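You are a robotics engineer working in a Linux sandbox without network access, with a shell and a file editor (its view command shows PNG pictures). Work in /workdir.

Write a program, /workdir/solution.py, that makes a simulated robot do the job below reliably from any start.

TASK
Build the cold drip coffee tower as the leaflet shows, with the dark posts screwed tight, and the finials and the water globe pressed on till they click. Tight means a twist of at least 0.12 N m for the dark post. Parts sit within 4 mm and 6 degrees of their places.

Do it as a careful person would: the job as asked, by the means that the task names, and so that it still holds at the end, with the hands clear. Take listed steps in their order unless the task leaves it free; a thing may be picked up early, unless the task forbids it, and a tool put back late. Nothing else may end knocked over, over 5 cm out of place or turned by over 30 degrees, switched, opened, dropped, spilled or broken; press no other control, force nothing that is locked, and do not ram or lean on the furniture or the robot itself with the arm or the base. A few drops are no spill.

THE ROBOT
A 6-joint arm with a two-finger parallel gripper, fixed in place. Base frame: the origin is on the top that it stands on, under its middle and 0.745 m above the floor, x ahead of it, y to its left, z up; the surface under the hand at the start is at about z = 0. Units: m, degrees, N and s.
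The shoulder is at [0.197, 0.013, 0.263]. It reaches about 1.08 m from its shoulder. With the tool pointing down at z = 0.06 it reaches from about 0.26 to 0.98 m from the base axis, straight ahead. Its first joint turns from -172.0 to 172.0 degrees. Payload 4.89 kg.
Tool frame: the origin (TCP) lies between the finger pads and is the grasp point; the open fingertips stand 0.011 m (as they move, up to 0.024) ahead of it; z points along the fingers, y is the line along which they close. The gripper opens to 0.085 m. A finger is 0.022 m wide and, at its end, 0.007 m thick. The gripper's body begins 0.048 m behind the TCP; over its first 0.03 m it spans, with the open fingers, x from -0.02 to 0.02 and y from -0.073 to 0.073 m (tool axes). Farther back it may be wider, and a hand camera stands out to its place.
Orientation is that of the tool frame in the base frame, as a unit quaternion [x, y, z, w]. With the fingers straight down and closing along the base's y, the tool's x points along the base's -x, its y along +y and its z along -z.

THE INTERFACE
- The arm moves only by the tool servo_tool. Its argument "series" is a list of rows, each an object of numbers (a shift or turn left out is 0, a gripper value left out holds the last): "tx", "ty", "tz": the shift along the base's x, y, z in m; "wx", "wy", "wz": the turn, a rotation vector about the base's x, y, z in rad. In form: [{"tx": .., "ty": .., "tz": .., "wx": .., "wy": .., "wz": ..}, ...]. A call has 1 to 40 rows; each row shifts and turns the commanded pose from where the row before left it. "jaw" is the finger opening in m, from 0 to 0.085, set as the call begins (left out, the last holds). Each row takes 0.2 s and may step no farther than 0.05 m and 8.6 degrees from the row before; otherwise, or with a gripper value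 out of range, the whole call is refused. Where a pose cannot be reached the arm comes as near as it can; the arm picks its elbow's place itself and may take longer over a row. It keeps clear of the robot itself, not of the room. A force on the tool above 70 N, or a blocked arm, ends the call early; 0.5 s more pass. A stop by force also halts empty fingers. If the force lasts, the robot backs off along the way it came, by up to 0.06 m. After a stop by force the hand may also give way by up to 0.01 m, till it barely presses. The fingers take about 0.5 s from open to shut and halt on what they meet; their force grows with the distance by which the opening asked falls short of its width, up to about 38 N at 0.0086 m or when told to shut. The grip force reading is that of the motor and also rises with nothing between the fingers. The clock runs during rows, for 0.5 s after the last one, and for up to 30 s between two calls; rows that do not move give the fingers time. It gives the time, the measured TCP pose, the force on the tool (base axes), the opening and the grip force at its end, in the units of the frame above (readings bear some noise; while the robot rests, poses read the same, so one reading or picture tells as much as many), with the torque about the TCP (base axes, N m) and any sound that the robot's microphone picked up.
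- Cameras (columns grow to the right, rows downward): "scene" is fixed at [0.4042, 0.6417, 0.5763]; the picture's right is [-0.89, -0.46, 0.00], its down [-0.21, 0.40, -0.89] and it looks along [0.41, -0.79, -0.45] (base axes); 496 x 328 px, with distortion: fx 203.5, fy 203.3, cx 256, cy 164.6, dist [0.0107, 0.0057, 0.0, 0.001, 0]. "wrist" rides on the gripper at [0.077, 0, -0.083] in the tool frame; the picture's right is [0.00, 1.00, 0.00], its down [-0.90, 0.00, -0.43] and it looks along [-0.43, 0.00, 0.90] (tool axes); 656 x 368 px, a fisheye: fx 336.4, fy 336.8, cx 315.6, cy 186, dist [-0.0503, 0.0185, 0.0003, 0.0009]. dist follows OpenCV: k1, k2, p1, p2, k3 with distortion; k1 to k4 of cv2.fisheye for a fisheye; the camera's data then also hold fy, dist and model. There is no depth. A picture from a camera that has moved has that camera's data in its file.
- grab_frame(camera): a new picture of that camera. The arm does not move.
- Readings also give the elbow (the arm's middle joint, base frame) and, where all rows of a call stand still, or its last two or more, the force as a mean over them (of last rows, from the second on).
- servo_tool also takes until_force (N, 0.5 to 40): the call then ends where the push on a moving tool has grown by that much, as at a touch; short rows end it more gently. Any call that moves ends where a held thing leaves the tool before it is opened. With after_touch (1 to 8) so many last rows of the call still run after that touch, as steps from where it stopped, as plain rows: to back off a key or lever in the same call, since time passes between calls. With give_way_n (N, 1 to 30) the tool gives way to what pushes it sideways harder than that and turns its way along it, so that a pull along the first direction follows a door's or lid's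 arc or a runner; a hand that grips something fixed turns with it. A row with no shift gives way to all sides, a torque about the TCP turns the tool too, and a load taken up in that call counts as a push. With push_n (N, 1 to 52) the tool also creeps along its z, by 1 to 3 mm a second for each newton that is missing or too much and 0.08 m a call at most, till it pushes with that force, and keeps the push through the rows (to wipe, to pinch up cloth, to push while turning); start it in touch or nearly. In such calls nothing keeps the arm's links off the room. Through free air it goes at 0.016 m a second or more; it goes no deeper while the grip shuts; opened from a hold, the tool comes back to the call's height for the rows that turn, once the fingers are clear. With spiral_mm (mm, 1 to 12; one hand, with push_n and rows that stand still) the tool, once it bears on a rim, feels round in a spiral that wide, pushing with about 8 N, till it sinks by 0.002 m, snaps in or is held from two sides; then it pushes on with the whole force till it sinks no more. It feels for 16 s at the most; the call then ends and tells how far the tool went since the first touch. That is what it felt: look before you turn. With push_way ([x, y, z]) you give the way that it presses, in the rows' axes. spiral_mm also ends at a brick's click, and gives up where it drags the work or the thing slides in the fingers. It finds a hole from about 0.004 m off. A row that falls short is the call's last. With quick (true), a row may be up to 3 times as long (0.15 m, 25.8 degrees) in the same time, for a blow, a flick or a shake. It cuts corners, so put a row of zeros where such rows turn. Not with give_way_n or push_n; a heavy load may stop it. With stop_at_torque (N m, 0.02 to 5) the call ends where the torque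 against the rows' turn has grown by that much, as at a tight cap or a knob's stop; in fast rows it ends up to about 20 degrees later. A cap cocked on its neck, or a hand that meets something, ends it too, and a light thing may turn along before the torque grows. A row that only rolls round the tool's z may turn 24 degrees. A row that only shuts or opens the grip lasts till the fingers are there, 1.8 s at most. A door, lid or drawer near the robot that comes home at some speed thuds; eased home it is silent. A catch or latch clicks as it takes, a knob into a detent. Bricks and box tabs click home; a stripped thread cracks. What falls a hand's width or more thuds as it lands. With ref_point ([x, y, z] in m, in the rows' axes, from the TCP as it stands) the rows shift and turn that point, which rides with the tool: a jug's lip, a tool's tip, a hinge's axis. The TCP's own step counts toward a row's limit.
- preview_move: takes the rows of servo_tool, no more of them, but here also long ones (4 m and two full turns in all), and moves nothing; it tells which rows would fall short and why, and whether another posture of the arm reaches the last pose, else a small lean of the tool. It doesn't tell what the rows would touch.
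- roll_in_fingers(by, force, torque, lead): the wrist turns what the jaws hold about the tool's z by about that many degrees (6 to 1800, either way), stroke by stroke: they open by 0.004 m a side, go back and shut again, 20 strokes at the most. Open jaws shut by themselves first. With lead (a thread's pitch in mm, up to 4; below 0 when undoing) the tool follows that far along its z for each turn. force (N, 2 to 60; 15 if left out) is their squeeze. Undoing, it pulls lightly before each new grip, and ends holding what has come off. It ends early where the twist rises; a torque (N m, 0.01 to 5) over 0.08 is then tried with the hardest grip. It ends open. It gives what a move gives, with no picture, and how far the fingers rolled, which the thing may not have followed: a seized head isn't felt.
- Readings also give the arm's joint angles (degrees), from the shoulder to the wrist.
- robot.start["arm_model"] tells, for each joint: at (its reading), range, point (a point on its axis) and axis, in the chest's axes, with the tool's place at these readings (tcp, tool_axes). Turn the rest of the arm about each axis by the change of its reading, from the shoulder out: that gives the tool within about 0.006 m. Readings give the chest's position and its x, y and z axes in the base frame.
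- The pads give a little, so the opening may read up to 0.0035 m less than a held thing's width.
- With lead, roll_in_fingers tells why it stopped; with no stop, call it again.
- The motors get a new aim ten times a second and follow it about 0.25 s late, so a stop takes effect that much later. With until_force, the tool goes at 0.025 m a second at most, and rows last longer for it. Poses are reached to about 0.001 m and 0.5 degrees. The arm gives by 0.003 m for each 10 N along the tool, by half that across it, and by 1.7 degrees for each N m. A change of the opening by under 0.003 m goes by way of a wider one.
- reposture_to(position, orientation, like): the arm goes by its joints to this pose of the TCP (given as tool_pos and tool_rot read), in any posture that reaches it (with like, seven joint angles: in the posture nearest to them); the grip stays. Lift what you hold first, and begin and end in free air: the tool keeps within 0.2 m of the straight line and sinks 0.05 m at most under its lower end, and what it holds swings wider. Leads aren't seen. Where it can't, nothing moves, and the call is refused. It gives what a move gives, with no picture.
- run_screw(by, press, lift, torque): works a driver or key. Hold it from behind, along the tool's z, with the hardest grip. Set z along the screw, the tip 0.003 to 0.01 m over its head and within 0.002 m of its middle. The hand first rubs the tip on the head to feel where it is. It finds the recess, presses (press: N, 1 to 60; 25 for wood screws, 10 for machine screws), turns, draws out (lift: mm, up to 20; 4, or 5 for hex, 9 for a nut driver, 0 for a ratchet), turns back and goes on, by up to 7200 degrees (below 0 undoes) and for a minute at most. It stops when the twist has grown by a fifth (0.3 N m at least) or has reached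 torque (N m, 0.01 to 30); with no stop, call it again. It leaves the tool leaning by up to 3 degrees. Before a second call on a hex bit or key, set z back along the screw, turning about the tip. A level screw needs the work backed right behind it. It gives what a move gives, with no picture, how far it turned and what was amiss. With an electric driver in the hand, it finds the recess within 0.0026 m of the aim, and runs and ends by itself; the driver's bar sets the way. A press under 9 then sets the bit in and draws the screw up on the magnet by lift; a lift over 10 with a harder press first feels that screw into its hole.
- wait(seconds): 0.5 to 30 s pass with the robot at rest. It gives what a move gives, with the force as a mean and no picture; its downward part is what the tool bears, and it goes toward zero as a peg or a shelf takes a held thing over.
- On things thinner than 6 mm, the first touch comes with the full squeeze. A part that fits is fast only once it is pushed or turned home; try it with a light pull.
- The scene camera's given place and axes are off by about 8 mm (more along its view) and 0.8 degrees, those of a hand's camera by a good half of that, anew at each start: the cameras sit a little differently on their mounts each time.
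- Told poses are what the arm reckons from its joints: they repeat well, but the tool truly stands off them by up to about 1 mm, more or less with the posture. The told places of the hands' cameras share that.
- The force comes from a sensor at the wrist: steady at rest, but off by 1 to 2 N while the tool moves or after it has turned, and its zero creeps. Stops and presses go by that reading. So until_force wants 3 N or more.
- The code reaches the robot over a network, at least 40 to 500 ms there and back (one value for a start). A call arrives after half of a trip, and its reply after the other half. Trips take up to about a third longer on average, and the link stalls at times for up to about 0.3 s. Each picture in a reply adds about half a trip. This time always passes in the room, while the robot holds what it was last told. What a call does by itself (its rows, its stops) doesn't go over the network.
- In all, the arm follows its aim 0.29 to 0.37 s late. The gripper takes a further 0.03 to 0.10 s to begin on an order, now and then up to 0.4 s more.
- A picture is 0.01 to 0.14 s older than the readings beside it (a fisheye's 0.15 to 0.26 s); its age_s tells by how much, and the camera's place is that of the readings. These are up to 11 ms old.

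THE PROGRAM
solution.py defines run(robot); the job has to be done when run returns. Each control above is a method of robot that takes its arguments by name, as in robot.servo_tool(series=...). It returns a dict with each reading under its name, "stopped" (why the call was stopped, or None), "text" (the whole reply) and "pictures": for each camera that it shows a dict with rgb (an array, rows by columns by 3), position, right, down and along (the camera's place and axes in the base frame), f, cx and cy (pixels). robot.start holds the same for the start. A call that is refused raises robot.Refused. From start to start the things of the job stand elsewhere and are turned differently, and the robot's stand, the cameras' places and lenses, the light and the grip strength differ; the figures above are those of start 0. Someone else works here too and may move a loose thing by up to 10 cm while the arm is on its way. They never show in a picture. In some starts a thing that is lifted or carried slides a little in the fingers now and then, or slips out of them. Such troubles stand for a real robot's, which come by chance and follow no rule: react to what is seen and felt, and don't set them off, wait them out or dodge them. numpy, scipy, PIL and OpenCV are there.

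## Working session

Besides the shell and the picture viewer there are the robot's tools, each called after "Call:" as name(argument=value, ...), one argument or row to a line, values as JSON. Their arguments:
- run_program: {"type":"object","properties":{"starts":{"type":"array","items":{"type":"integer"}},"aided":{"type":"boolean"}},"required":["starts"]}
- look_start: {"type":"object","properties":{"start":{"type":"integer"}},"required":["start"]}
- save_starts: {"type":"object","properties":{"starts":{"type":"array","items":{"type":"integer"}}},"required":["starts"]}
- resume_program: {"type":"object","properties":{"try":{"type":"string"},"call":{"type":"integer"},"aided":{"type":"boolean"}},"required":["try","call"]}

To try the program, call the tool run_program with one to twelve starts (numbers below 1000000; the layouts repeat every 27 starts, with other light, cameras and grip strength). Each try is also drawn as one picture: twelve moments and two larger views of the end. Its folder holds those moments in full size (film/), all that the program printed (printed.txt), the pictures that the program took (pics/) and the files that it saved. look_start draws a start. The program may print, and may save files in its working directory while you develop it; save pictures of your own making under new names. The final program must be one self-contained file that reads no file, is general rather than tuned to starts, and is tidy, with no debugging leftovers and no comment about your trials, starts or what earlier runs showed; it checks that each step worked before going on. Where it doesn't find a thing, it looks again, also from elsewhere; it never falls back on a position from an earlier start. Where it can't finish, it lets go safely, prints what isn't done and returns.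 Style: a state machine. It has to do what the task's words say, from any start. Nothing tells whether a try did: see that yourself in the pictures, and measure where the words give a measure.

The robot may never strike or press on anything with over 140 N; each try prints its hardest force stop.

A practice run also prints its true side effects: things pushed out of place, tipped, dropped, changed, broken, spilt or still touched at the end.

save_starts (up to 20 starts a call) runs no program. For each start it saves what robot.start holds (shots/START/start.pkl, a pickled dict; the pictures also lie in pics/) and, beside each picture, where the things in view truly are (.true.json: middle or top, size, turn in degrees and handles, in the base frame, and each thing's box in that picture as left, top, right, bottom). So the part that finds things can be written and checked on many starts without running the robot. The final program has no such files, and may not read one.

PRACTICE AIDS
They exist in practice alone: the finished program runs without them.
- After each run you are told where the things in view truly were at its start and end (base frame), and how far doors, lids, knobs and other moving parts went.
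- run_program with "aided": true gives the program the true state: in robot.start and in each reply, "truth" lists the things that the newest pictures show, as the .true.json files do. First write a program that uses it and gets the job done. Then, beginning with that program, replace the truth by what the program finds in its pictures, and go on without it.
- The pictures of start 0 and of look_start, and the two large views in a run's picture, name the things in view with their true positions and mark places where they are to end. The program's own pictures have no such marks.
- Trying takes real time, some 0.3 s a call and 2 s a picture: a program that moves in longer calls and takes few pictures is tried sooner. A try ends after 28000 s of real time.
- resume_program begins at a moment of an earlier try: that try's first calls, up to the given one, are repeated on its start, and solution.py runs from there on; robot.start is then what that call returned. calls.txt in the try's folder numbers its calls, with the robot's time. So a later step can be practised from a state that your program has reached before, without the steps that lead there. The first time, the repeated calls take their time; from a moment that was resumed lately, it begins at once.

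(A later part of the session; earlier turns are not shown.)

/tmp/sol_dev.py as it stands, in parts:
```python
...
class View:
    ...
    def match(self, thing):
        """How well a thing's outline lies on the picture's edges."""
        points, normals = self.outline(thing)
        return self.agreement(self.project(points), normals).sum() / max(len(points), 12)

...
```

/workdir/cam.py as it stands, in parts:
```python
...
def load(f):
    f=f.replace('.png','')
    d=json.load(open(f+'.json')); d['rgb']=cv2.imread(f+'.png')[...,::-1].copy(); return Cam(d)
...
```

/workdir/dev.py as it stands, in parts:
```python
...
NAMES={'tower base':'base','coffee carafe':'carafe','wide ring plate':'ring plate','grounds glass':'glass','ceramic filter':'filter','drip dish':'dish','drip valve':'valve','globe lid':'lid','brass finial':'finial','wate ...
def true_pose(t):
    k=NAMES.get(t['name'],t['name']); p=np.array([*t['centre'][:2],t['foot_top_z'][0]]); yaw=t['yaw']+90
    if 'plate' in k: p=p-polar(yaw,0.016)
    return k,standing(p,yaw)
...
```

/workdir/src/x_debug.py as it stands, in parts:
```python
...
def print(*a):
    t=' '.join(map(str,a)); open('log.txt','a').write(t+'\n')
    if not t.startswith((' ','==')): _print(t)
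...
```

```bash
cd /workdir; python vw.py 021_start4 70 71 72 73 74 75 76 77 z=1.2; grep -n "" runs/021_start4*/log.txt | sed -n '/v70 /,/v79 /p' | cut -c1-200 | head -60
```

```text
193:    fit v70 finial x1 dof2 score 0.65 n25 d[0.0 -0.1 0.0] r[0.0 0.0 0.0] err[0.3 0.5 -0.5]
194:    gripped 0.0177 25.8 load [0.6 0.6 25.3]
195:   ! servo_tool None stopped in row 7: the held thing left the tool; the commanded pose is now the measured one  [0.0, 0.1, -0.6] 0.0
196:CARRY: a move was stopped: stopped in row 7: the held thing left the tool; the commanded pose is now the measured one
197:   RECOVER call 396 t 898.1
198:RECOVER: the finial is not in the fingers
199:   RECOVER call 396 t 898.1
200:   SURVEY call 397 t 899.7
201:    fit v71 base x12 dof3 score 0.72 n5585 d[-0.2 0.4 0.0] r[0.0 0.0 0.1] err[-0.6 -0.5 -4.5]
202:   found 6 of 6 [] mount [5.2 3.7 7.0]
203:== step 12 finial [0.595 0.090 0.000] tilt -0 skew 0  call 413 t 917.6
204:    fit v76 finial x1 dof2 score 0.50 n54 d[2.5 -1.7 0.0] r[0.0 0.0 0.0] err[1.2 -4.6 3.5]
205:    fit v76 finial x1 dof2 score 0.52 n55 d[2.9 -1.9 0.0] r[0.0 0.0 0.0] err[1.4 -5.1 3.5]
206:    feel 6 from [0.3 0.2 37.9] to [0.7 -0.4 0.5] F [-0.4, 0.1, 0.0] w 0.0391
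207:    fit v77 finial x1 dof2 score 0.00 n25 d[-0.1 0.0 0.0] r[0.0 0.0 0.0] err[-3.8 3.4 2.5]
208:GRASP: the fingers did not close on the finial as they should
209:   RECOVER call 424 t 936.1
210:   SURVEY call 425 t 937.7
211:    fit v78 base x12 dof3 score 0.73 n5499 d[-0.0 -0.0 0.0] r[0.0 0.0 -0.0] err[-0.6 -0.4 -4.5]
212:   found 6 of 6 [] mount [5.2 3.7 7.0]
213:== step 12 finial [0.600 0.081 0.000] tilt -0 skew 0  call 442 t 957.4
214:    fit v83 finial x1 dof2 score 0.61 n55 d[4.3 -0.1 0.0] r[0.0 0.0 0.0] err[3.1 -3.6 3.5]
215:    fit v83 finial x1 dof2 score 0.63 n55 d[4.6 -0.1 0.0] r[0.0 0.0 0.0] err[3.4 -3.9 3.5]
216:    feel 6 from [0.2 0.5 38.0] to [-0.0 0.5 0.5] F [0.2, 0.2, -0.3] w 0.04
217:    fit v84 finial x1 dof2 score 0.25 n28 d[0.7 0.2 0.0] r[0.0 0.0 0.0] err[2.7 -4.0 3.5]
218:GRASP: the fingers did not close on the finial as they should
219:   RECOVER call 453 t 975.1
220:   SURVEY call 454 t 976.7
221:    fit v85 base x12 dof3 score 0.73 n5503 d[0.1 0.1 0.0] r[0.0 0.0 -0.0] err[-0.6 -0.5 -4.5]
222:   found 6 of 6 [] mount [5.2 3.7 7.0]
223:== step 12 finial [0.619 0.028 0.000] tilt -0 skew 0  call 471 t 996.1
224:    fit v90 finial x1 dof2 score 0.86 n55 d[0.5 0.4 0.0] r[0.0 0.0 0.0] err[-0.2 -0.0 -0.5]
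225:    fit v90 finial x1 dof2 score 0.86 n55 d[0.5 0.4 0.0] r[0.0 0.0 0.0] err[-0.2 -0.0 -0.5]
226:    feel 6 from [-0.3 0.1 38.7] to [-0.3 0.3 -0.3] F [-0.2, -0.1, -0.3] w 0.04
227:    fit v91 finial x1 dof2 score 0.65 n25 d[0.1 -0.1 0.0] r[0.0 0.0 0.0] err[-0.2 -0.1 -0.5]
228:    gripped 0.0177 26.0 load [-0.0 0.6 25.7]
229:   AIM call 484 t 1017.8
230:    held v92 match 0.69 -> 0.69 [-0.0 0.0 0.0] lean 0.0 err[0.5 0.5 -0.2] size[0.018 0.018 0.025]
231:    fit v92 base x12 dof3 score 0.75 n940 d[-0.3 0.5 0.0] r[0.0 0.0 0.1] err[-0.6 0.1 -4.5]
232:    fit v92 pale post x1 dof2 score 0.87 n124 d[-0.7 0.0 0.0] r[0.0 0.0 0.0] err[-1.3 1.5 1.0]
233:   ! servo_tool snap stopped in row 10: the force on the tool changed by as much as was asked; the commanded pose now lies on the row's line, as far along as the tool got  [0.9, 0.2, 0.7] 0.0177
234:    feel 5 from [-0.0 -0.3 17.6] to [0.9 -0.5 4.7] F [1.0, 0.1, 0.1] w 0.0177
235:    feel 18 from [0.9 -0.5 11.7] to [0.6 0.3 9.6] F [0.1, -0.6, 0.5] w 0.0177
236:    fit v93 base x13 dof3 score 0.74 n951 d[0.1 -0.3 0.0] r[0.0 0.0 0.1] err[-0.7 -0.1 -4.5]
237:    fit v93 finial x1 dof3 score 0.68 n55 d[0.2 0.2 0.4] r[0.0 0.0 0.0] err[0.3 -0.0 0.9]
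238:== step 13 finial [0.605 0.081 0.000] tilt -0 skew 0  call 496 t 1032.8
239:    fit v94 finial x1 dof2 score 0.46 n56 d[1.0 -2.4 0.0] r[0.0 0.0 0.0] err[2.7 -4.4 3.5]
240:    fit v94 finial x1 dof2 score 0.46 n56 d[1.1 -2.6 0.0] r[0.0 0.0 0.0] err[2.8 -4.6 3.5]
241:    feel 6 from [-0.6 0.1 38.0] to [0.2 0.2 0.4] F [-0.3, -0.1, 0.0] w 0.0397
242:    fit v95 finial x1 dof2 score 0.34 n51 d[0.3 -1.8 0.0] r[0.0 0.0 0.0] err[2.7 -4.2 3.5]
243:GRASP: the fingers did not close on the finial as they should
244:   RECOVER call 508 t 1049.3
245:   SURVEY call 509 t 1050.8
246:    fit v96 base x13 dof3 score 0.73 n5509 d[0.2 0.3 0.0] r[0.0 0.0 -0.0] err[-0.7 -0.5 -4.5]
247:   found 5 of 5 [] mount [5.2 3.7 7.0]
248:== step 13 finial [0.606 0.078 0.000] tilt -0 skew 0  call 526 t 1071.3
249:    fit v101 finial x1 dof2 score 0.48 n56 d[0.8 -2.0 0.0] r[0.0 0.0 0.0] err[2.5 -4.7 3.5]
250:    fit v101 finial x1 dof2 score 0.49 n56 d[0.9 -2.1 0.0] r[0.0 0.0 0.0] err[2.6 -4.8 3.5]
251:    feel 6 from [-0.3 -0.6 38.2] to [0.7 -0.5 -0.1] F [0.1, 0.1, 0.1] w 0.04
252:    fit v102 finial x1 dof2 score -0.10 n27 d[-0.0 -0.2 0.0] r[0.0 0.0 0.0] err[-3.5 1.1 3.5]
```

View /workdir/pics/m1.png

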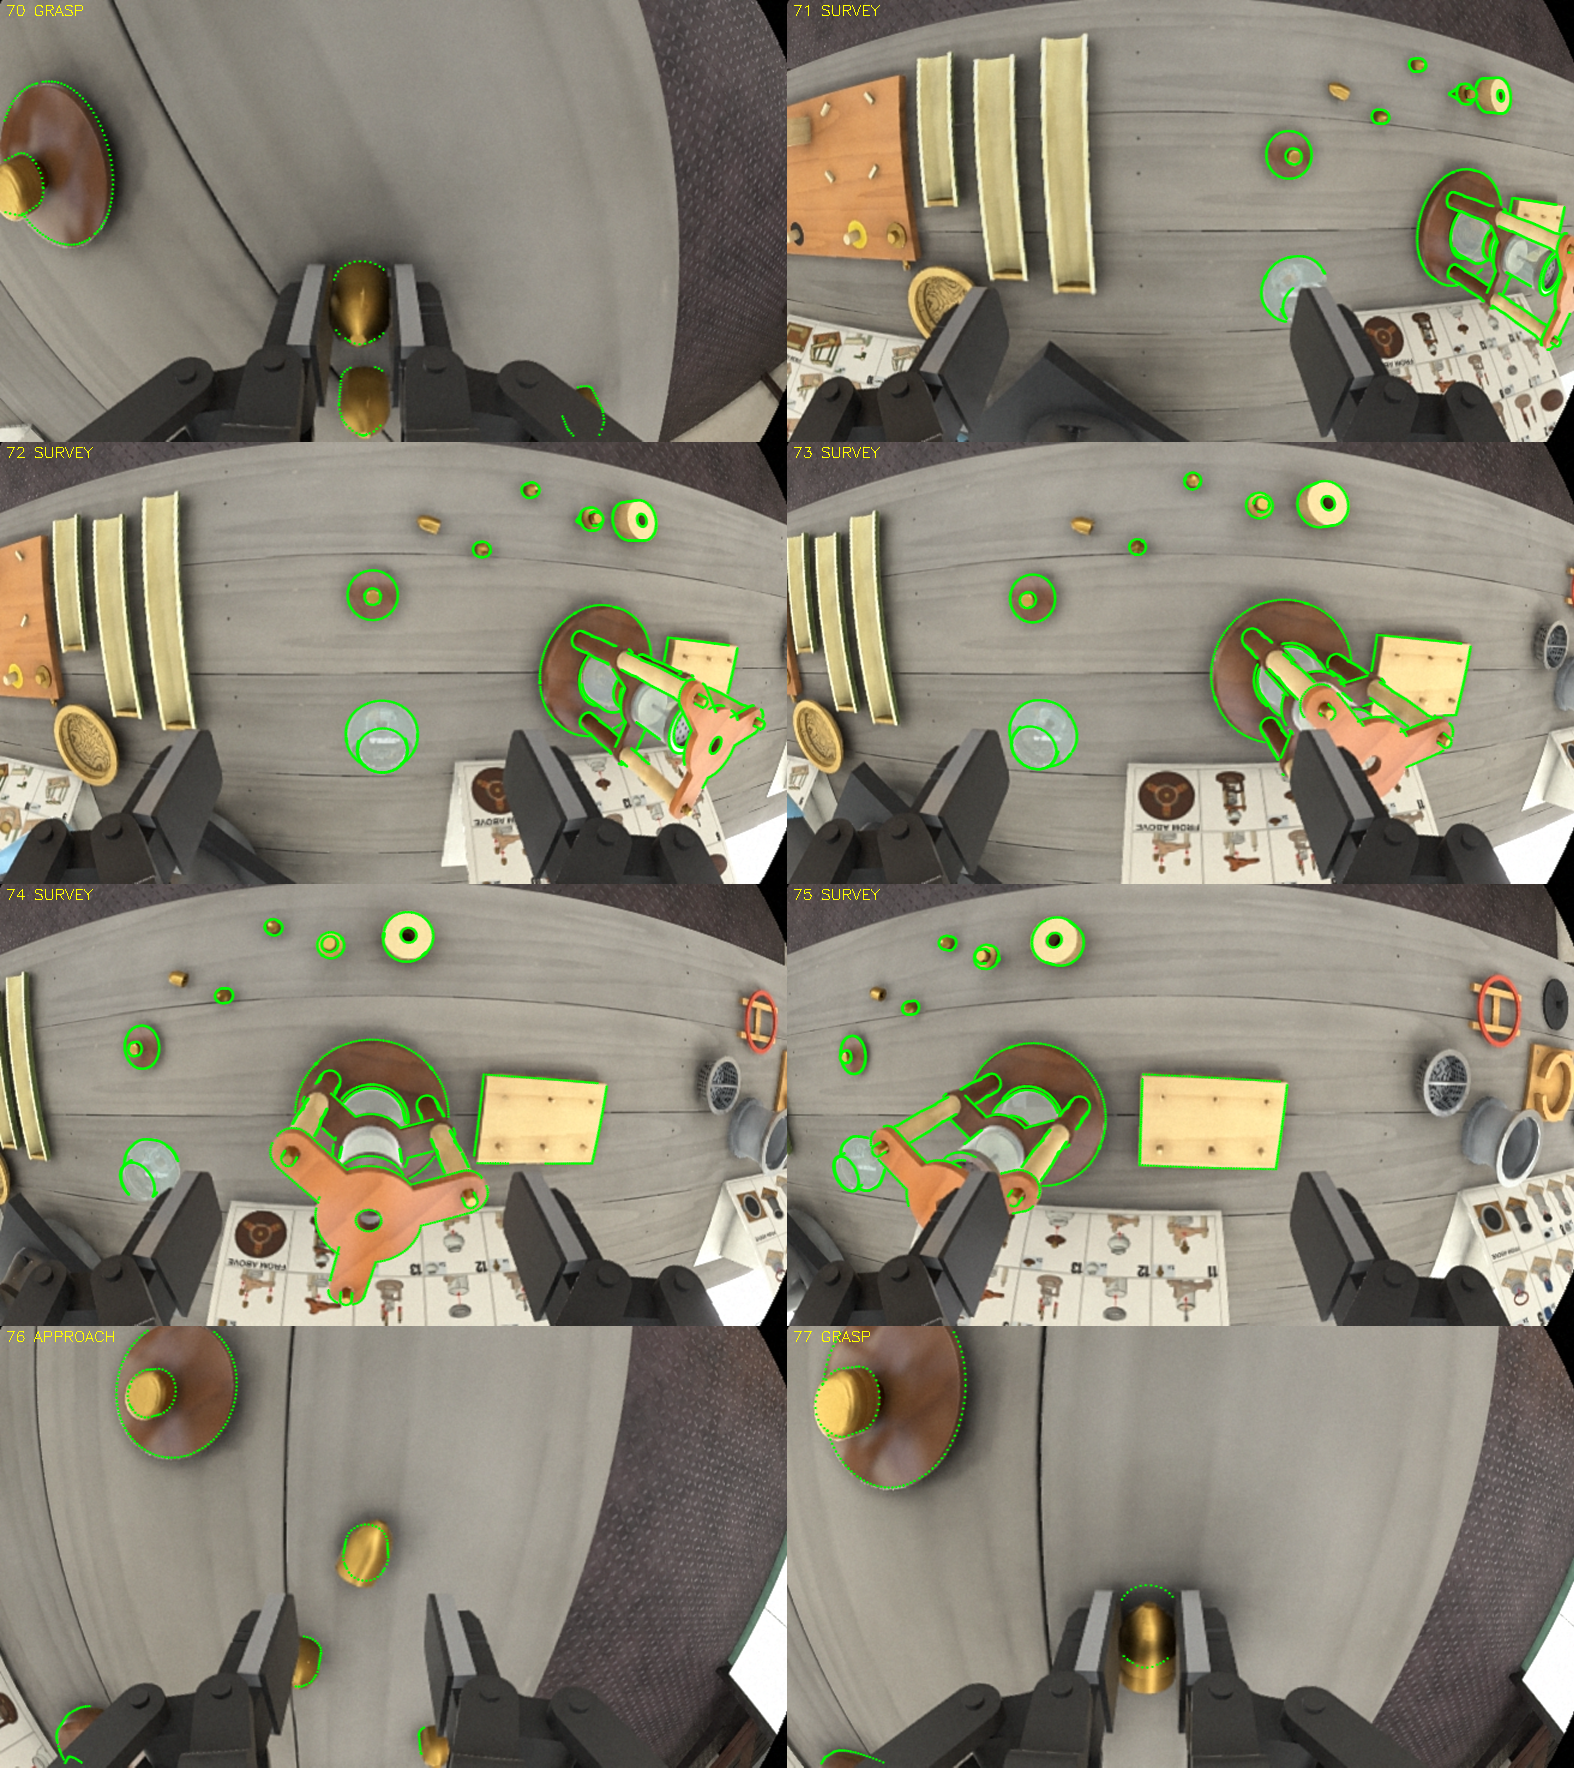

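```bash
cd /workdir; python vw.py 021_start12 81 84 85 86 92 93 z=1.2; cp pics/m1.png pics/m2.png;  python vw.py 021_start15 56 59 60 61 65 66 z=1.2; grep -n "" runs/021_start15*/log.txt | sed -n '/v56 /,/v69 /p' | cut -c1-200 | head -40;  grep -n "" runs/021_start12*/log.txt | sed -n '/v81 /,/v94 /p' | cut -c1-200 | head -40
```

```text
154:    fit v56 pale post x1 dof2 score 0.58 n157 d[-0.0 0.8 0.0] r[0.0 0.0 0.0] err[0.2 0.4 0.0]
155:    gripped 0.0189 23.0 load [0.0 -0.1 100.6]
156:   ! servo_tool thud stopped in row 11: the held thing left the tool; the commanded pose is now the measured one  [-0.6, 0.6, 0.0] 0.0
157:CARRY: a move was stopped: stopped in row 11: the held thing left the tool; the commanded pose is now the measured one
158:   RECOVER call 307 t 897.5
159:RECOVER: the pale post is not in the fingers
160:   RECOVER call 307 t 897.5
161:   SURVEY call 308 t 899.5
162:    fit v57 base x10 dof3 score 0.72 n5575 d[0.3 -0.3 0.0] r[0.0 0.0 0.5] err[1.2 1.1 -4.5]
163:Not found: pale post
164:   found 7 of 8 [] mount [-1.8 -1.0 8.7]
165:   RECOVER call 324 t 925.6
166:   SURVEY call 325 t 930.3
167:    fit v62 base x10 dof3 score 0.73 n3285 d[0.9 0.5 0.0] r[0.0 0.0 0.8] err[2.2 0.9 -4.5]
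168:Not found: pale post
169:   found 7 of 8 [] mount [-1.8 -1.0 8.7]
170:   RECOVER call 340 t 953.5
171:   SURVEY call 341 t 957.5
172:    fit v67 base x10 dof3 score 0.71 n3374 d[-0.2 -1.4 0.0] r[0.0 0.0 -0.7] err[0.8 1.3 -4.5]
173:   found 7 of 8 [] mount [-1.8 -1.0 8.7]
174:Not found: the pale post, or a way to grip it
175:   RECOVER call 356 t 980.9
176:   SURVEY call 357 t 984.9
177:    fit v72 base x10 dof3 score 0.72 n5517 d[-0.2 0.3 0.0] r[0.0 0.0 -0.1] err[1.1 1.2 -4.5]
178:   found 7 of 8 [] mount [-1.8 -1.0 8.7]
179:Not found: the pale post, or a way to grip it
180:   RECOVER call 372 t 1008.1
181:   SURVEY call 373 t 1013.1
182:    fit v77 base x10 dof3 score 0.72 n3272 d[0.9 0.5 0.0] r[0.0 0.0 0.7] err[2.1 1.0 -4.5]
183:   found 7 of 8 [] mount [-1.8 -1.0 8.7]
184:Not found: the pale post, or a way to grip it
185:   RECOVER call 388 t 1036.4
186:   SURVEY call 389 t 1040.6
187:    fit v82 base x10 dof3 score 0.71 n3361 d[-0.0 -1.4 0.0] r[0.0 0.0 -0.6] err[0.7 1.2 -4.5]
188:   found 7 of 8 [] mount [-1.8 -1.0 8.7]
189:Not found: the pale post, or a way to grip it
190:   RECOVER call 404 t 1064.0
191:   LEAVE call 405 t 1068.1
192:Not done: pale post, valve plate, finial, finial, finial, valve, globe, lid
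193:real time 929 cpu 34 calls 406
232:    fit v81 valve x1 dof2 score 0.71 n102 d[0.1 0.2 0.0] r[0.0 0.0 0.0] err[0.6 -0.8 0.0]
233:    gripped 0.0281 40.7 load [5.0 0.5 54.5]
234:   ! servo_tool None stopped in row 6: the held thing left the tool; the commanded pose is now the measured one  [0.5, 0.1, -0.9] 0.0
235:CARRY: a move was stopped: stopped in row 6: the held thing left the tool; the commanded pose is now the measured one
236:   RECOVER call 456 t 1059.2
237:RECOVER: the valve is not in the fingers
238:   RECOVER call 456 t 1059.2
239:   SURVEY call 457 t 1060.9
240:    fit v82 base x15 dof3 score 0.76 n5729 d[0.1 -0.1 0.0] r[0.0 0.0 0.1] err[0.5 -0.5 -4.5]
241:Not found: valve
242:   found 2 of 3 [] mount [-1.2 -7.3 5.4]
243:   RECOVER call 473 t 1083.0
244:   SURVEY call 474 t 1086.7
245:    fit v87 base x15 dof3 score 0.74 n2890 d[0.1 -0.3 0.0] r[0.0 0.0 -0.1] err[0.3 -0.8 -4.5]
246:   found 3 of 3 [('valve', 0.75)] mount [-1.2 -7.3 5.4]
247:== step 15 valve [0.894 -0.260 0.000] tilt -0 skew 0  call 489 t 1106.1
248:    fit v92 valve x1 dof2 score 0.31 n115 d[-1.3 3.3 0.0] r[0.0 0.0 0.0] 
249:    fit v92 valve x1 dof2 score 0.32 n115 d[-1.5 3.4 0.0] r[0.0 0.0 0.0] 
250:    feel 6 from [0.0 0.4 37.9] to [0.5 0.4 0.0] F [0.4, 1.2, -0.5] w 0.0502
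251:    fit v93 valve x1 dof2 score 0.26 n47 d[0.6 0.3 0.0] r[0.0 0.0 0.0] 
252:GRASP: the fingers did not close on the valve as they should
253:   RECOVER call 500 t 1124.8
254:   SURVEY call 501 t 1126.5
255:    fit v94 base x15 dof3 score 0.76 n5785 d[-0.3 0.0 0.0] r[0.0 0.0 0.1] err[0.6 -0.6 -4.5]
```

View /workdir/pics/m1.png

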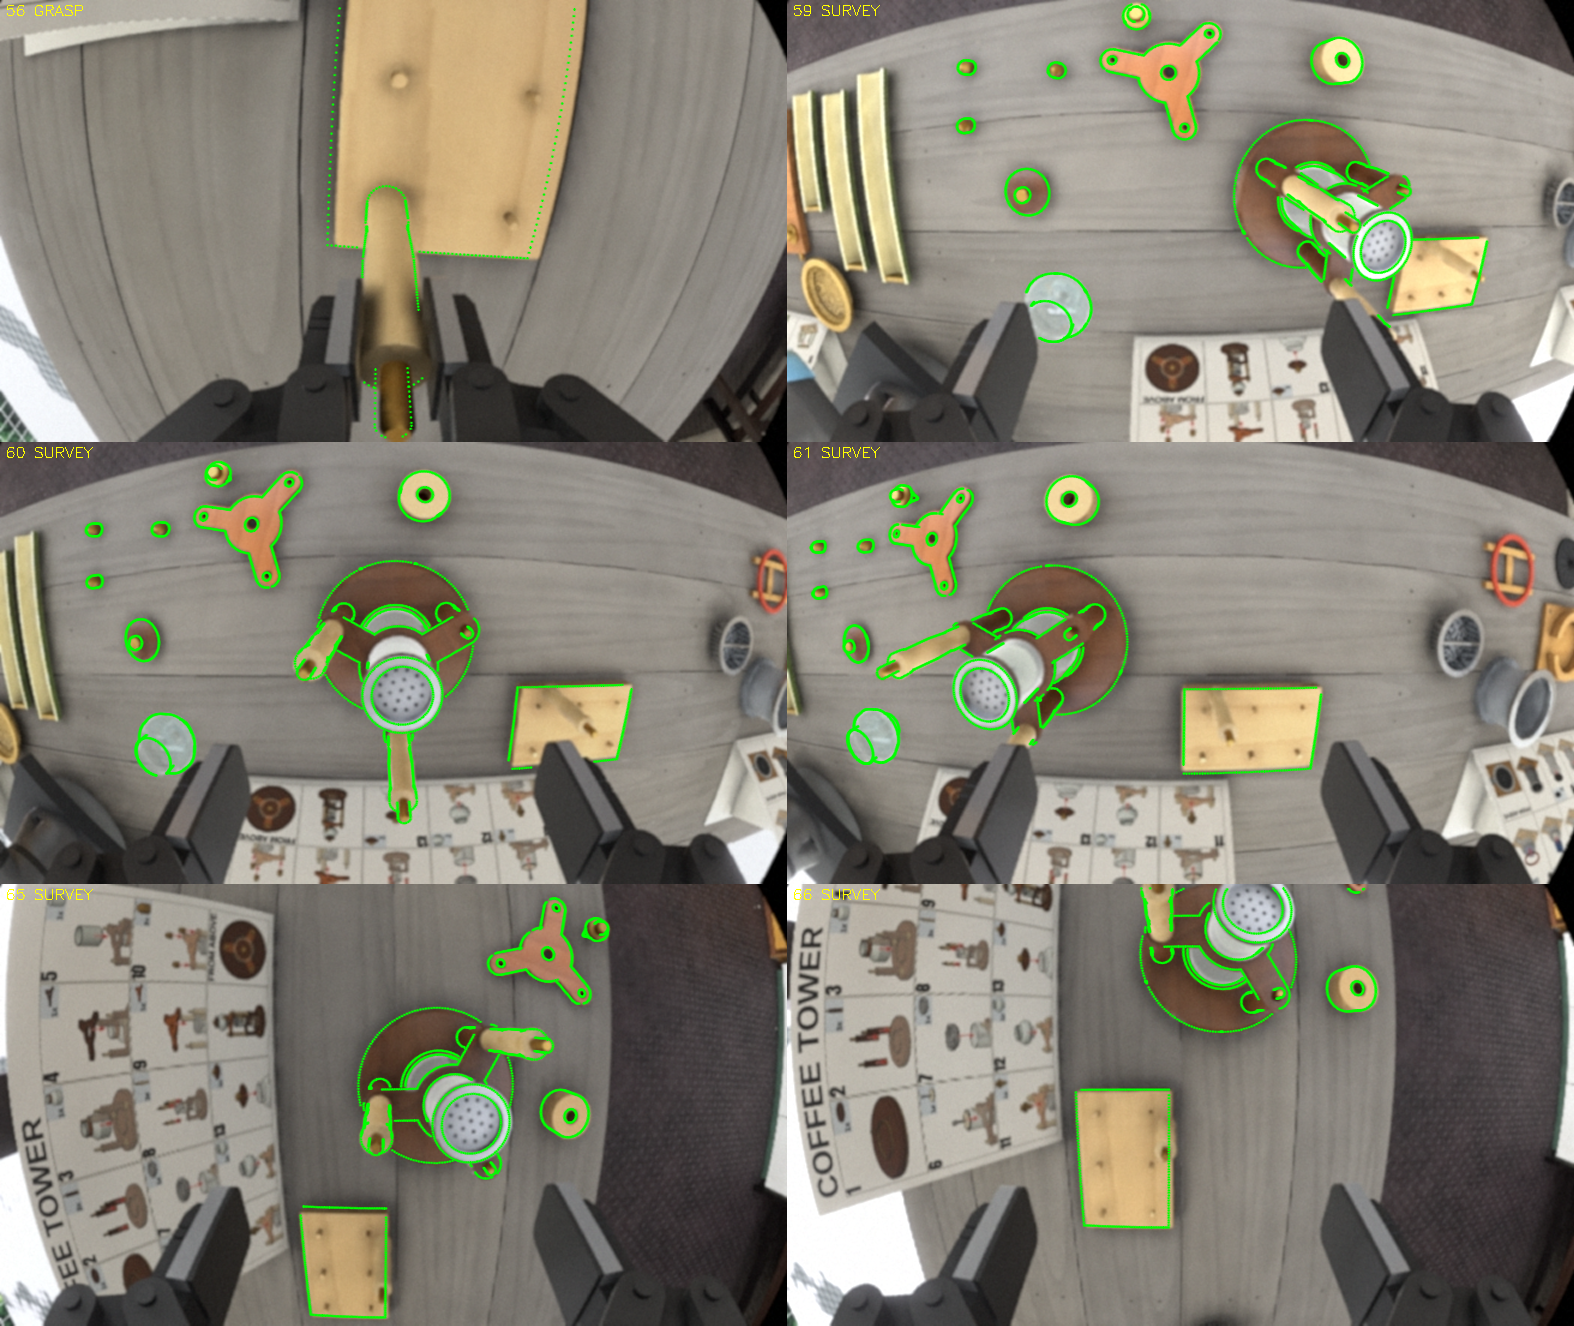

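View /workdir/pics/m2.png

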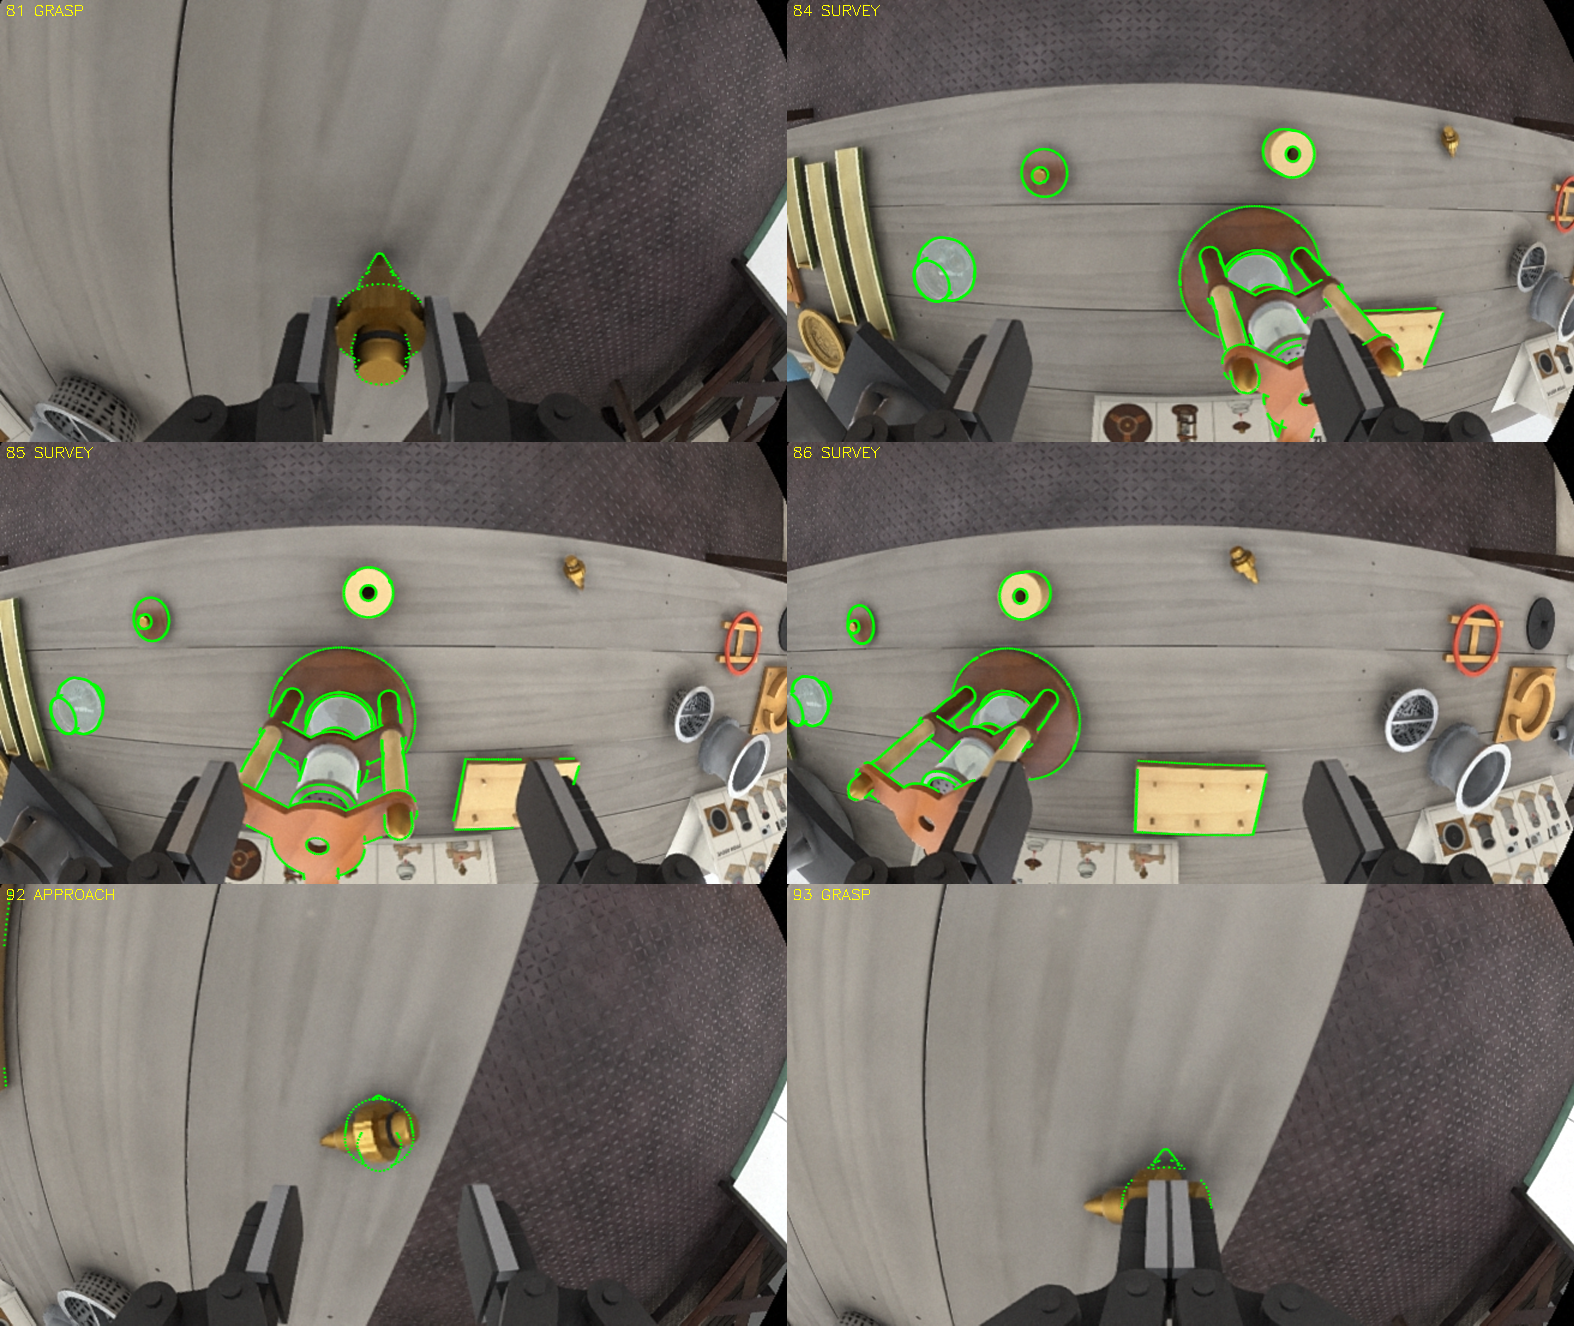

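```bash
cd /workdir; grep -n "" runs/021_start10*/log.txt | sed -n '/step 11 valve plate/,/step 12/p' | cut -c1-170 | grep -v "feel 5" | head -70; echo; grep -n "" runs/021_start13*/log.txt | sed -n '/step 11 valve plate/,/step 12/p' | cut -c1-170 | head -60
```

```text
177:== step 11 valve plate [0.856 -0.305 -0.000] tilt -0 skew 0  call 344 t 861.8
178:    fit v66 valve plate x1 dof3 score 0.94 n395 d[0.0 0.6 0.0] r[0.0 0.0 -0.1] 
179:    fit v66 valve plate x1 dof3 score 0.94 n395 d[0.0 0.6 0.0] r[0.0 0.0 -0.1] 
180:    feel 6 from [0.6 -0.0 37.8] to [0.1 0.1 0.3] F [0.0, -0.3, -0.2] w 0.0787
181:    fit v67 valve plate x1 dof3 score 0.93 n320 d[-0.0 0.4 0.0] r[0.0 0.0 -0.0] 
182:    gripped 0.0679 43.0 load [9.4 0.0 18.5]
183:   ! servo_tool None stopped in row 5: the held thing left the tool; the commanded pose is now the measured one  [0.0, 0.1, 0.0] 0.0
184:CARRY: a move was stopped: stopped in row 5: the held thing left the tool; the commanded pose is now the measured one
185:   RECOVER call 356 t 880.2
186:RECOVER: the valve plate is not in the fingers
187:   RECOVER call 356 t 880.2
188:   SURVEY call 357 t 881.9
189:    fit v68 base x11 dof3 score 0.75 n6716 d[-0.0 0.3 0.0] r[0.0 0.0 0.3] err[-1.0 1.0 -4.5]
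190:   found 7 of 7 [] mount [2.9 -0.9 4.4]
191:== step 11 valve plate [0.856 -0.305 0.000] tilt -0 skew 0  call 373 t 904.5
192:    fit v73 valve plate x1 dof3 score 0.94 n395 d[-0.4 0.2 0.0] r[0.0 0.0 -0.1] 
193:    fit v73 valve plate x1 dof3 score 0.94 n395 d[-0.4 0.2 0.0] r[0.0 0.0 -0.1] 
194:    feel 6 from [0.4 -0.2 37.5] to [0.5 0.1 0.3] F [-0.2, 0.0, 0.0] w 0.0792
195:    fit v74 valve plate x1 dof3 score 0.93 n324 d[0.1 0.1 0.0] r[0.0 0.0 -0.1] 
196:    gripped 0.0679 42.5 load [9.2 -0.0 19.2]
197:   AIM call 387 t 933.0
198:    held v75 match 0.20 -> 0.20 [0.0 0.0 0.0] lean 0.0 err[13.7 11.2 -1.2] size[0.136 0.122 0.010]
199:    fit v75 base x11 dof3 score 0.68 n788 d[-0.1 -0.4 0.0] r[0.0 0.0 -0.0] err[-1.1 0.7 -4.5]
200:    fit v75 pale post x3 dof3 score 0.79 n324 d[0.0 -0.2 0.0] r[0.0 0.0 0.1] err[-0.6 0.1 1.0]
208:   AIM call 421 t 977.7
209:    SLID v76 match 0.20 -> 0.29 [1.0 0.0 -0.7] lean 1.5 err[13.0 11.6 -0.6] size[0.136 0.122 0.010]
210:    fit v76 base x11 dof3 score 0.70 n751 d[-0.0 -0.0 0.0] r[0.0 0.0 0.0] err[-1.2 0.6 -4.5]
211:    fit v76 pale post x3 dof3 score 0.82 n306 d[0.1 -0.1 0.0] r[0.0 0.0 0.1] err[-0.6 0.1 1.0]
222:   AIM call 470 t 1042.2
223:    held v77 match 0.25 -> 0.25 [0.0 -0.0 0.0] lean 0.0 err[12.8 11.3 -0.5] size[0.136 0.122 0.010]
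224:    fit v77 base x11 dof3 score 0.68 n738 d[0.1 -0.3 0.0] r[0.0 0.0 0.1] err[-1.1 0.3 -4.5]
225:    fit v77 pale post x3 dof3 score 0.78 n303 d[0.0 -0.2 0.0] r[0.0 0.0 0.1] err[-0.6 -0.3 1.0]
239:The valve plate does not go in
240:    held v78 match 0.26 -> 0.26 [0.0 0.0 0.0] lean 0.0 err[10.2 13.8 -0.6] size[0.136 0.122 0.010]
241:    feel 4 from [0.4 -0.7 27.0] to [0.5 -0.7 5.1] F [0.1, -0.3, -0.1] w 0.0667
242:    fit v79 valve plate x1 dof3 score 0.94 n395 d[-0.7 0.0 0.0] r[0.0 0.0 -7.1] 
243:    fit v79 valve plate x1 dof3 score 0.94 n395 d[-0.7 0.0 0.0] r[0.0 0.0 -7.1] 
244:== step 11 valve plate [0.525 0.039 0.000] tilt -0 skew 0  call 551 t 1151.5
245:    fit v80 valve plate x1 dof3 score 0.94 n395 d[-0.2 0.1 0.0] r[0.0 0.0 -0.0] 
246:    fit v80 valve plate x1 dof3 score 0.94 n395 d[-0.2 0.1 0.0] r[0.0 0.0 -0.0] 
247:    feel 6 from [-0.1 0.0 38.0] to [0.1 -0.2 -0.1] F [-0.1, -0.4, 0.2] w 0.0797
248:    fit v81 valve plate x1 dof3 score 0.93 n316 d[0.1 0.6 0.0] r[0.0 0.0 0.1] 
249:    gripped 0.0679 42.8 load [8.9 -0.0 18.0]
250:   AIM call 565 t 1173.1
251:    held v82 match 0.91 -> 0.91 [0.0 0.0 0.0] lean 0.0 err[10.9 11.8 0.0] size[0.136 0.122 0.010]
252:    fit v82 base x11 dof3 score 0.71 n791 d[0.0 0.3 0.0] r[0.0 0.0 -0.1] err[-1.0 0.6 -4.5]
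253:    fit v82 pale post x3 dof3 score 0.89 n325 d[0.1 -0.0 0.0] r[0.0 0.0 -0.0] err[-0.1 0.2 1.0]
255:    fit v83 base x12 dof3 score 0.78 n877 d[-0.2 -0.1 0.0] r[0.0 0.0 0.2] err[-1.2 0.6 -4.5]
256:    fit v83 valve plate x1 dof3 score 0.90 n327 d[0.1 0.0 -0.3] r[0.0 0.0 0.0] 
257:== step 12 finial [0.481 0.308 0.000] tilt -0 skew 0  call 575 t 1187.0

186:== step 11 valve plate [0.554 0.175 -0.000] tilt -0 skew 0  call 381 t 856.7
187:    fit v72 valve plate x1 dof3 score 0.94 n395 d[0.6 0.1 0.0] r[0.0 0.0 -0.1] 
188:    fit v72 valve plate x1 dof3 score 0.94 n395 d[0.6 0.1 0.0] r[0.0 0.0 -0.1] 
189:    feel 6 from [-0.3 -0.8 38.2] to [-0.3 -0.6 -0.5] F [-0.6, 0.4, 0.7] w 0.0792
190:    fit v73 valve plate x1 dof3 score 0.94 n352 d[0.2 1.4 0.0] r[0.0 0.0 0.0] 
191:    gripped 0.068 28.1 load [8.9 0.7 17.6]
192:   ! servo_tool None stopped in row 6: the held thing left the tool; the commanded pose is now the measured one  [-0.8, 0.2, -0.2] 0.0
193:CARRY: a move was stopped: stopped in row 6: the held thing left the tool; the commanded pose is now the measured one
194:   RECOVER call 394 t 876.5
195:RECOVER: the valve plate is not in the fingers
196:   RECOVER call 394 t 876.5
197:   SURVEY call 395 t 878.0
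198:    fit v74 base x11 dof3 score 0.75 n5984 d[0.8 1.2 0.0] r[0.0 0.0 0.8] err[-1.7 -0.6 -4.5]
199:   found 7 of 7 [] mount [2.2 5.0 -0.2]
200:== step 11 valve plate [0.553 0.175 0.000] tilt -0 skew 0  call 412 t 901.4
201:    fit v79 valve plate x1 dof3 score 0.03 n395 d[1.0 -3.2 0.0] r[0.0 0.0 -0.8] 
202:    fit v79 valve plate x1 dof3 score 0.06 n395 d[5.7 12.1 0.0] r[0.0 0.0 1.4] 
203:APPROACH: the valve plate is not seen in its place
204:   RECOVER call 418 t 916.4
205:   SURVEY call 419 t 918.1
206:    fit v80 base x11 dof3 score 0.76 n5931 d[0.0 -0.0 0.0] r[0.0 0.0 -0.0] err[-1.7 -0.6 -4.5]
207:   found 7 of 7 [] mount [2.2 5.0 -0.2]
208:== step 11 valve plate [0.501 0.179 0.000] tilt -0 skew 0  call 436 t 941.3
209:    fit v85 valve plate x1 dof3 score 0.95 n395 d[-0.0 0.9 0.0] r[0.0 0.0 0.0] 
210:    fit v85 valve plate x1 dof3 score 0.95 n395 d[-0.0 0.9 0.0] r[0.0 0.0 0.0] 
211:    feel 6 from [0.3 -0.3 38.2] to [0.5 -0.2 -0.4] F [0.6, 0.9, 0.5] w 0.0792
212:    fit v86 valve plate x1 dof3 score 0.94 n354 d[0.5 0.4 0.0] r[0.0 0.0 0.1] 
213:    gripped 0.068 28.3 load [8.9 0.6 17.5]
214:   AIM call 450 t 966.3
215:    held v87 match 0.89 -> 0.89 [0.0 -0.0 0.0] lean 0.0 err[2.9 -15.3 -0.6] size[0.136 0.122 0.010]
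216:    fit v87 base x11 dof3 score 0.76 n729 d[0.2 0.3 0.0] r[0.0 0.0 0.4] err[-1.4 -0.3 -4.5]
217:    fit v87 pale post x3 dof3 score 0.90 n301 d[0.1 0.2 0.0] r[0.0 0.0 -0.0] err[-0.9 -0.5 1.0]
218:    feel 5 from [-0.2 0.0 28.2] to [0.0 -0.1 4.9] F [0.1, -1.0, 0.5] w 0.068
219:    fit v88 base x12 dof3 score 0.80 n860 d[-0.3 0.3 0.0] r[0.0 0.0 -0.1] err[-1.6 0.1 -4.5]
220:    fit v88 valve plate x1 dof3 score 0.91 n327 d[0.2 0.0 -0.6] r[0.0 0.0 0.0] 
221:== step 12 finial [0.558 0.095 0.000] tilt -0 skew 0  call 462 t 981.3
```

```bash
cd /workdir
cat > t16.py <<'E'
from vw import *
import re,collections
for d in sorted(glob.glob('runs/02[01]_*')+glob.glob('runs/019_*')):
    fs=sorted(glob.glob(d+'/v*.pkl')); T={}
    if pickle.load(open(fs[-1],'rb'))['done']<18: continue
    for f in fs[-7:]:
        D=pickle.load(open(f,'rb'))
        for t in D['truth'] or []: T[NAMES.get(t['name'],t['name'])]=t
    b=np.array(T['base']['centre']); mine=[p for k,p,R in D['things'] if k=='base'][0]
    s=d[5:]+' mybase%s'%np.round((mine-b)[:2]*1000,1)
    for k in('carafe','ring plate','glass','filter','dish','valve plate','valve','globe','lid'):
        if k in T:
            p=true_pose(T[k])[1].p; s+=' %s%s'%(k[:7],np.round((p-b)[:2]*1000).astype(int))
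    print(s)
print(T['lid'])
sc=collections.defaultdict(list)
for f in glob.glob('runs/021_*/log.txt'):
    L=open(f).read().split('\n')
    for i,l in enumerate(L):
        if l.startswith('== step'):
            m=re.match(r'    fit v(\d+) ([a-z ]+) x\d+ dof\d score (\S+)',L[i+1]); 
            if m: sc[m[2]].append(float(m[3]))
for k,v in sc.items(): print(k,np.sort(v)[:14],np.median(v))
E
python t16.py
```

```text
020_start0 mybase[-0.8  1. ] carafe[0 1] ring pl[0 0] glass[-1  1] filter[0 1] dish[-1  1] valve p[-1  1] valve[-2  1] lid[-2  1]
020_start11 mybase[-0.2 -0.4] carafe[0 0] ring pl[1 0] glass[0 0] filter[ 0 -1] dish[0 0] valve p[ 0 -1] valve[-1  0] lid[-1 -1]
020_start8 mybase[-0.7  1.3] carafe[-1  0] ring pl[0 1] glass[-1  1] filter[-1  2] dish[-2  1] valve p[0 0] valve[-1  1] lid[-2  2]
021_start10 mybase[-1.7  1.1] carafe[-2  0] ring pl[-1  1] glass[-1  1] filter[-2  1] dish[-2  1] valve p[-2  1] valve[-2  1] lid[-3  1]
021_start13 mybase[-2.  -0.2] carafe[-1  0] ring pl[-1 -1] glass[-2  0] filter[-2  0] dish[-2  0] valve p[-2  0] valve[-2  0] globe[-2  0] lid[-3  0]
021_start14 mybase[-0.7 -0.1] carafe[ 0 -1] ring pl[0 0] glass[-1 -1] filter[-1 -1] dish[-1 -2] valve p[-1 -1] valve[-1 -1] lid[-1 -1]
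021_start16 mybase[-1.4  0.8] carafe[-1  0] ring pl[0 1] glass[-1  1] filter[0 2] dish[-2  1] valve p[-1  1] valve[-1  1] lid[-1  0]
021_start2 mybase[-1.3  0.1] carafe[-1  0] ring pl[0 1] glass[-1  1] filter[-2  1] dish[-1  1] valve p[-1  1] valve[-2  0] lid[-3  1]
021_start3 mybase[-0.8  1.5] carafe[-1  0] ring pl[0 1] glass[0 1] filter[0 2] dish[0 0] valve p[0 1] valve[-1  1] lid[-1  2]
021_start6 mybase[ 0.2 -0.6] carafe[1 0] ring pl[0 0] glass[0 0] filter[-1  0] dish[-1  0] valve p[0 0] valve[0 0] lid[-1 -1]
021_start7 mybase[ 1.  -0.6] carafe[0 0] ring pl[ 0 -1] glass[ 1 -1] filter[ 2 -2] dish[ 0 -2] valve p[1 0] valve[ 1 -1] lid[ 1 -1]
021_start9 mybase[1.2 0.2] carafe[1 0] ring pl[ 1 -1] glass[2 0] filter[3 0] dish[ 2 -1] valve p[1 0] valve[1 0] lid[2 0]
{'name': 'globe lid', 'centre': [0.692, -0.171, 0.338], 'size': [0.056, 0.056, 0.031], 'yaw': -74.0, 'tilt': 0, 'foot_top_z': [0.322, 0.353]}
valve plate [0.03 0.86 0.89 0.89 0.9  0.9  0.9  0.9  0.94 0.94 0.94 0.94 0.94 0.94] 0.94
dark post [0.7  0.7  0.71 0.71 0.71 0.71 0.72 0.72 0.72 0.72 0.73 0.74 0.74 0.74] 0.75
carafe [0.72 0.74 0.76 0.76 0.76 0.76 0.77 0.77 0.77 0.8  0.81 0.81] 0.765
ring plate [0.74 0.76 0.77 0.78 0.79 0.79 0.79 0.8  0.84 0.84 0.84 0.84 0.85 0.86] 0.795
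glass [0.82 0.82 0.82 0.83 0.85 0.85 0.85 0.86 0.86 0.87 0.88 0.89] 0.85
filter [0.85 0.86 0.86 0.86 0.86 0.87 0.87 0.87 0.88 0.88 0.88 0.88 0.89 0.89] 0.87
dish [0.84 0.84 0.85 0.85 0.86 0.86 0.86 0.86 0.86 0.87 0.87 0.87 0.94] 0.86
pale post [0.38 0.41 0.41 0.42 0.42 0.42 0.43 0.45 0.45 0.46 0.46 0.46 0.47 0.48] 0.49
finial [0.29 0.32 0.42 0.46 0.48 0.5  0.6  0.61 0.61 0.62 0.63 0.64 0.65 0.65] 0.87
valve [0.28 0.29 0.29 0.29 0.29 0.3  0.31 0.31 0.32 0.34 0.35 0.74 0.76 0.79] 0.5449999999999999
globe [0.64 0.65 0.68 0.7  0.7  0.72 0.73 0.76 0.79] 0.7
lid [0.81 0.83 0.83 0.84 0.85 0.86 0.86 0.86 0.86 0.86] 0.855
```

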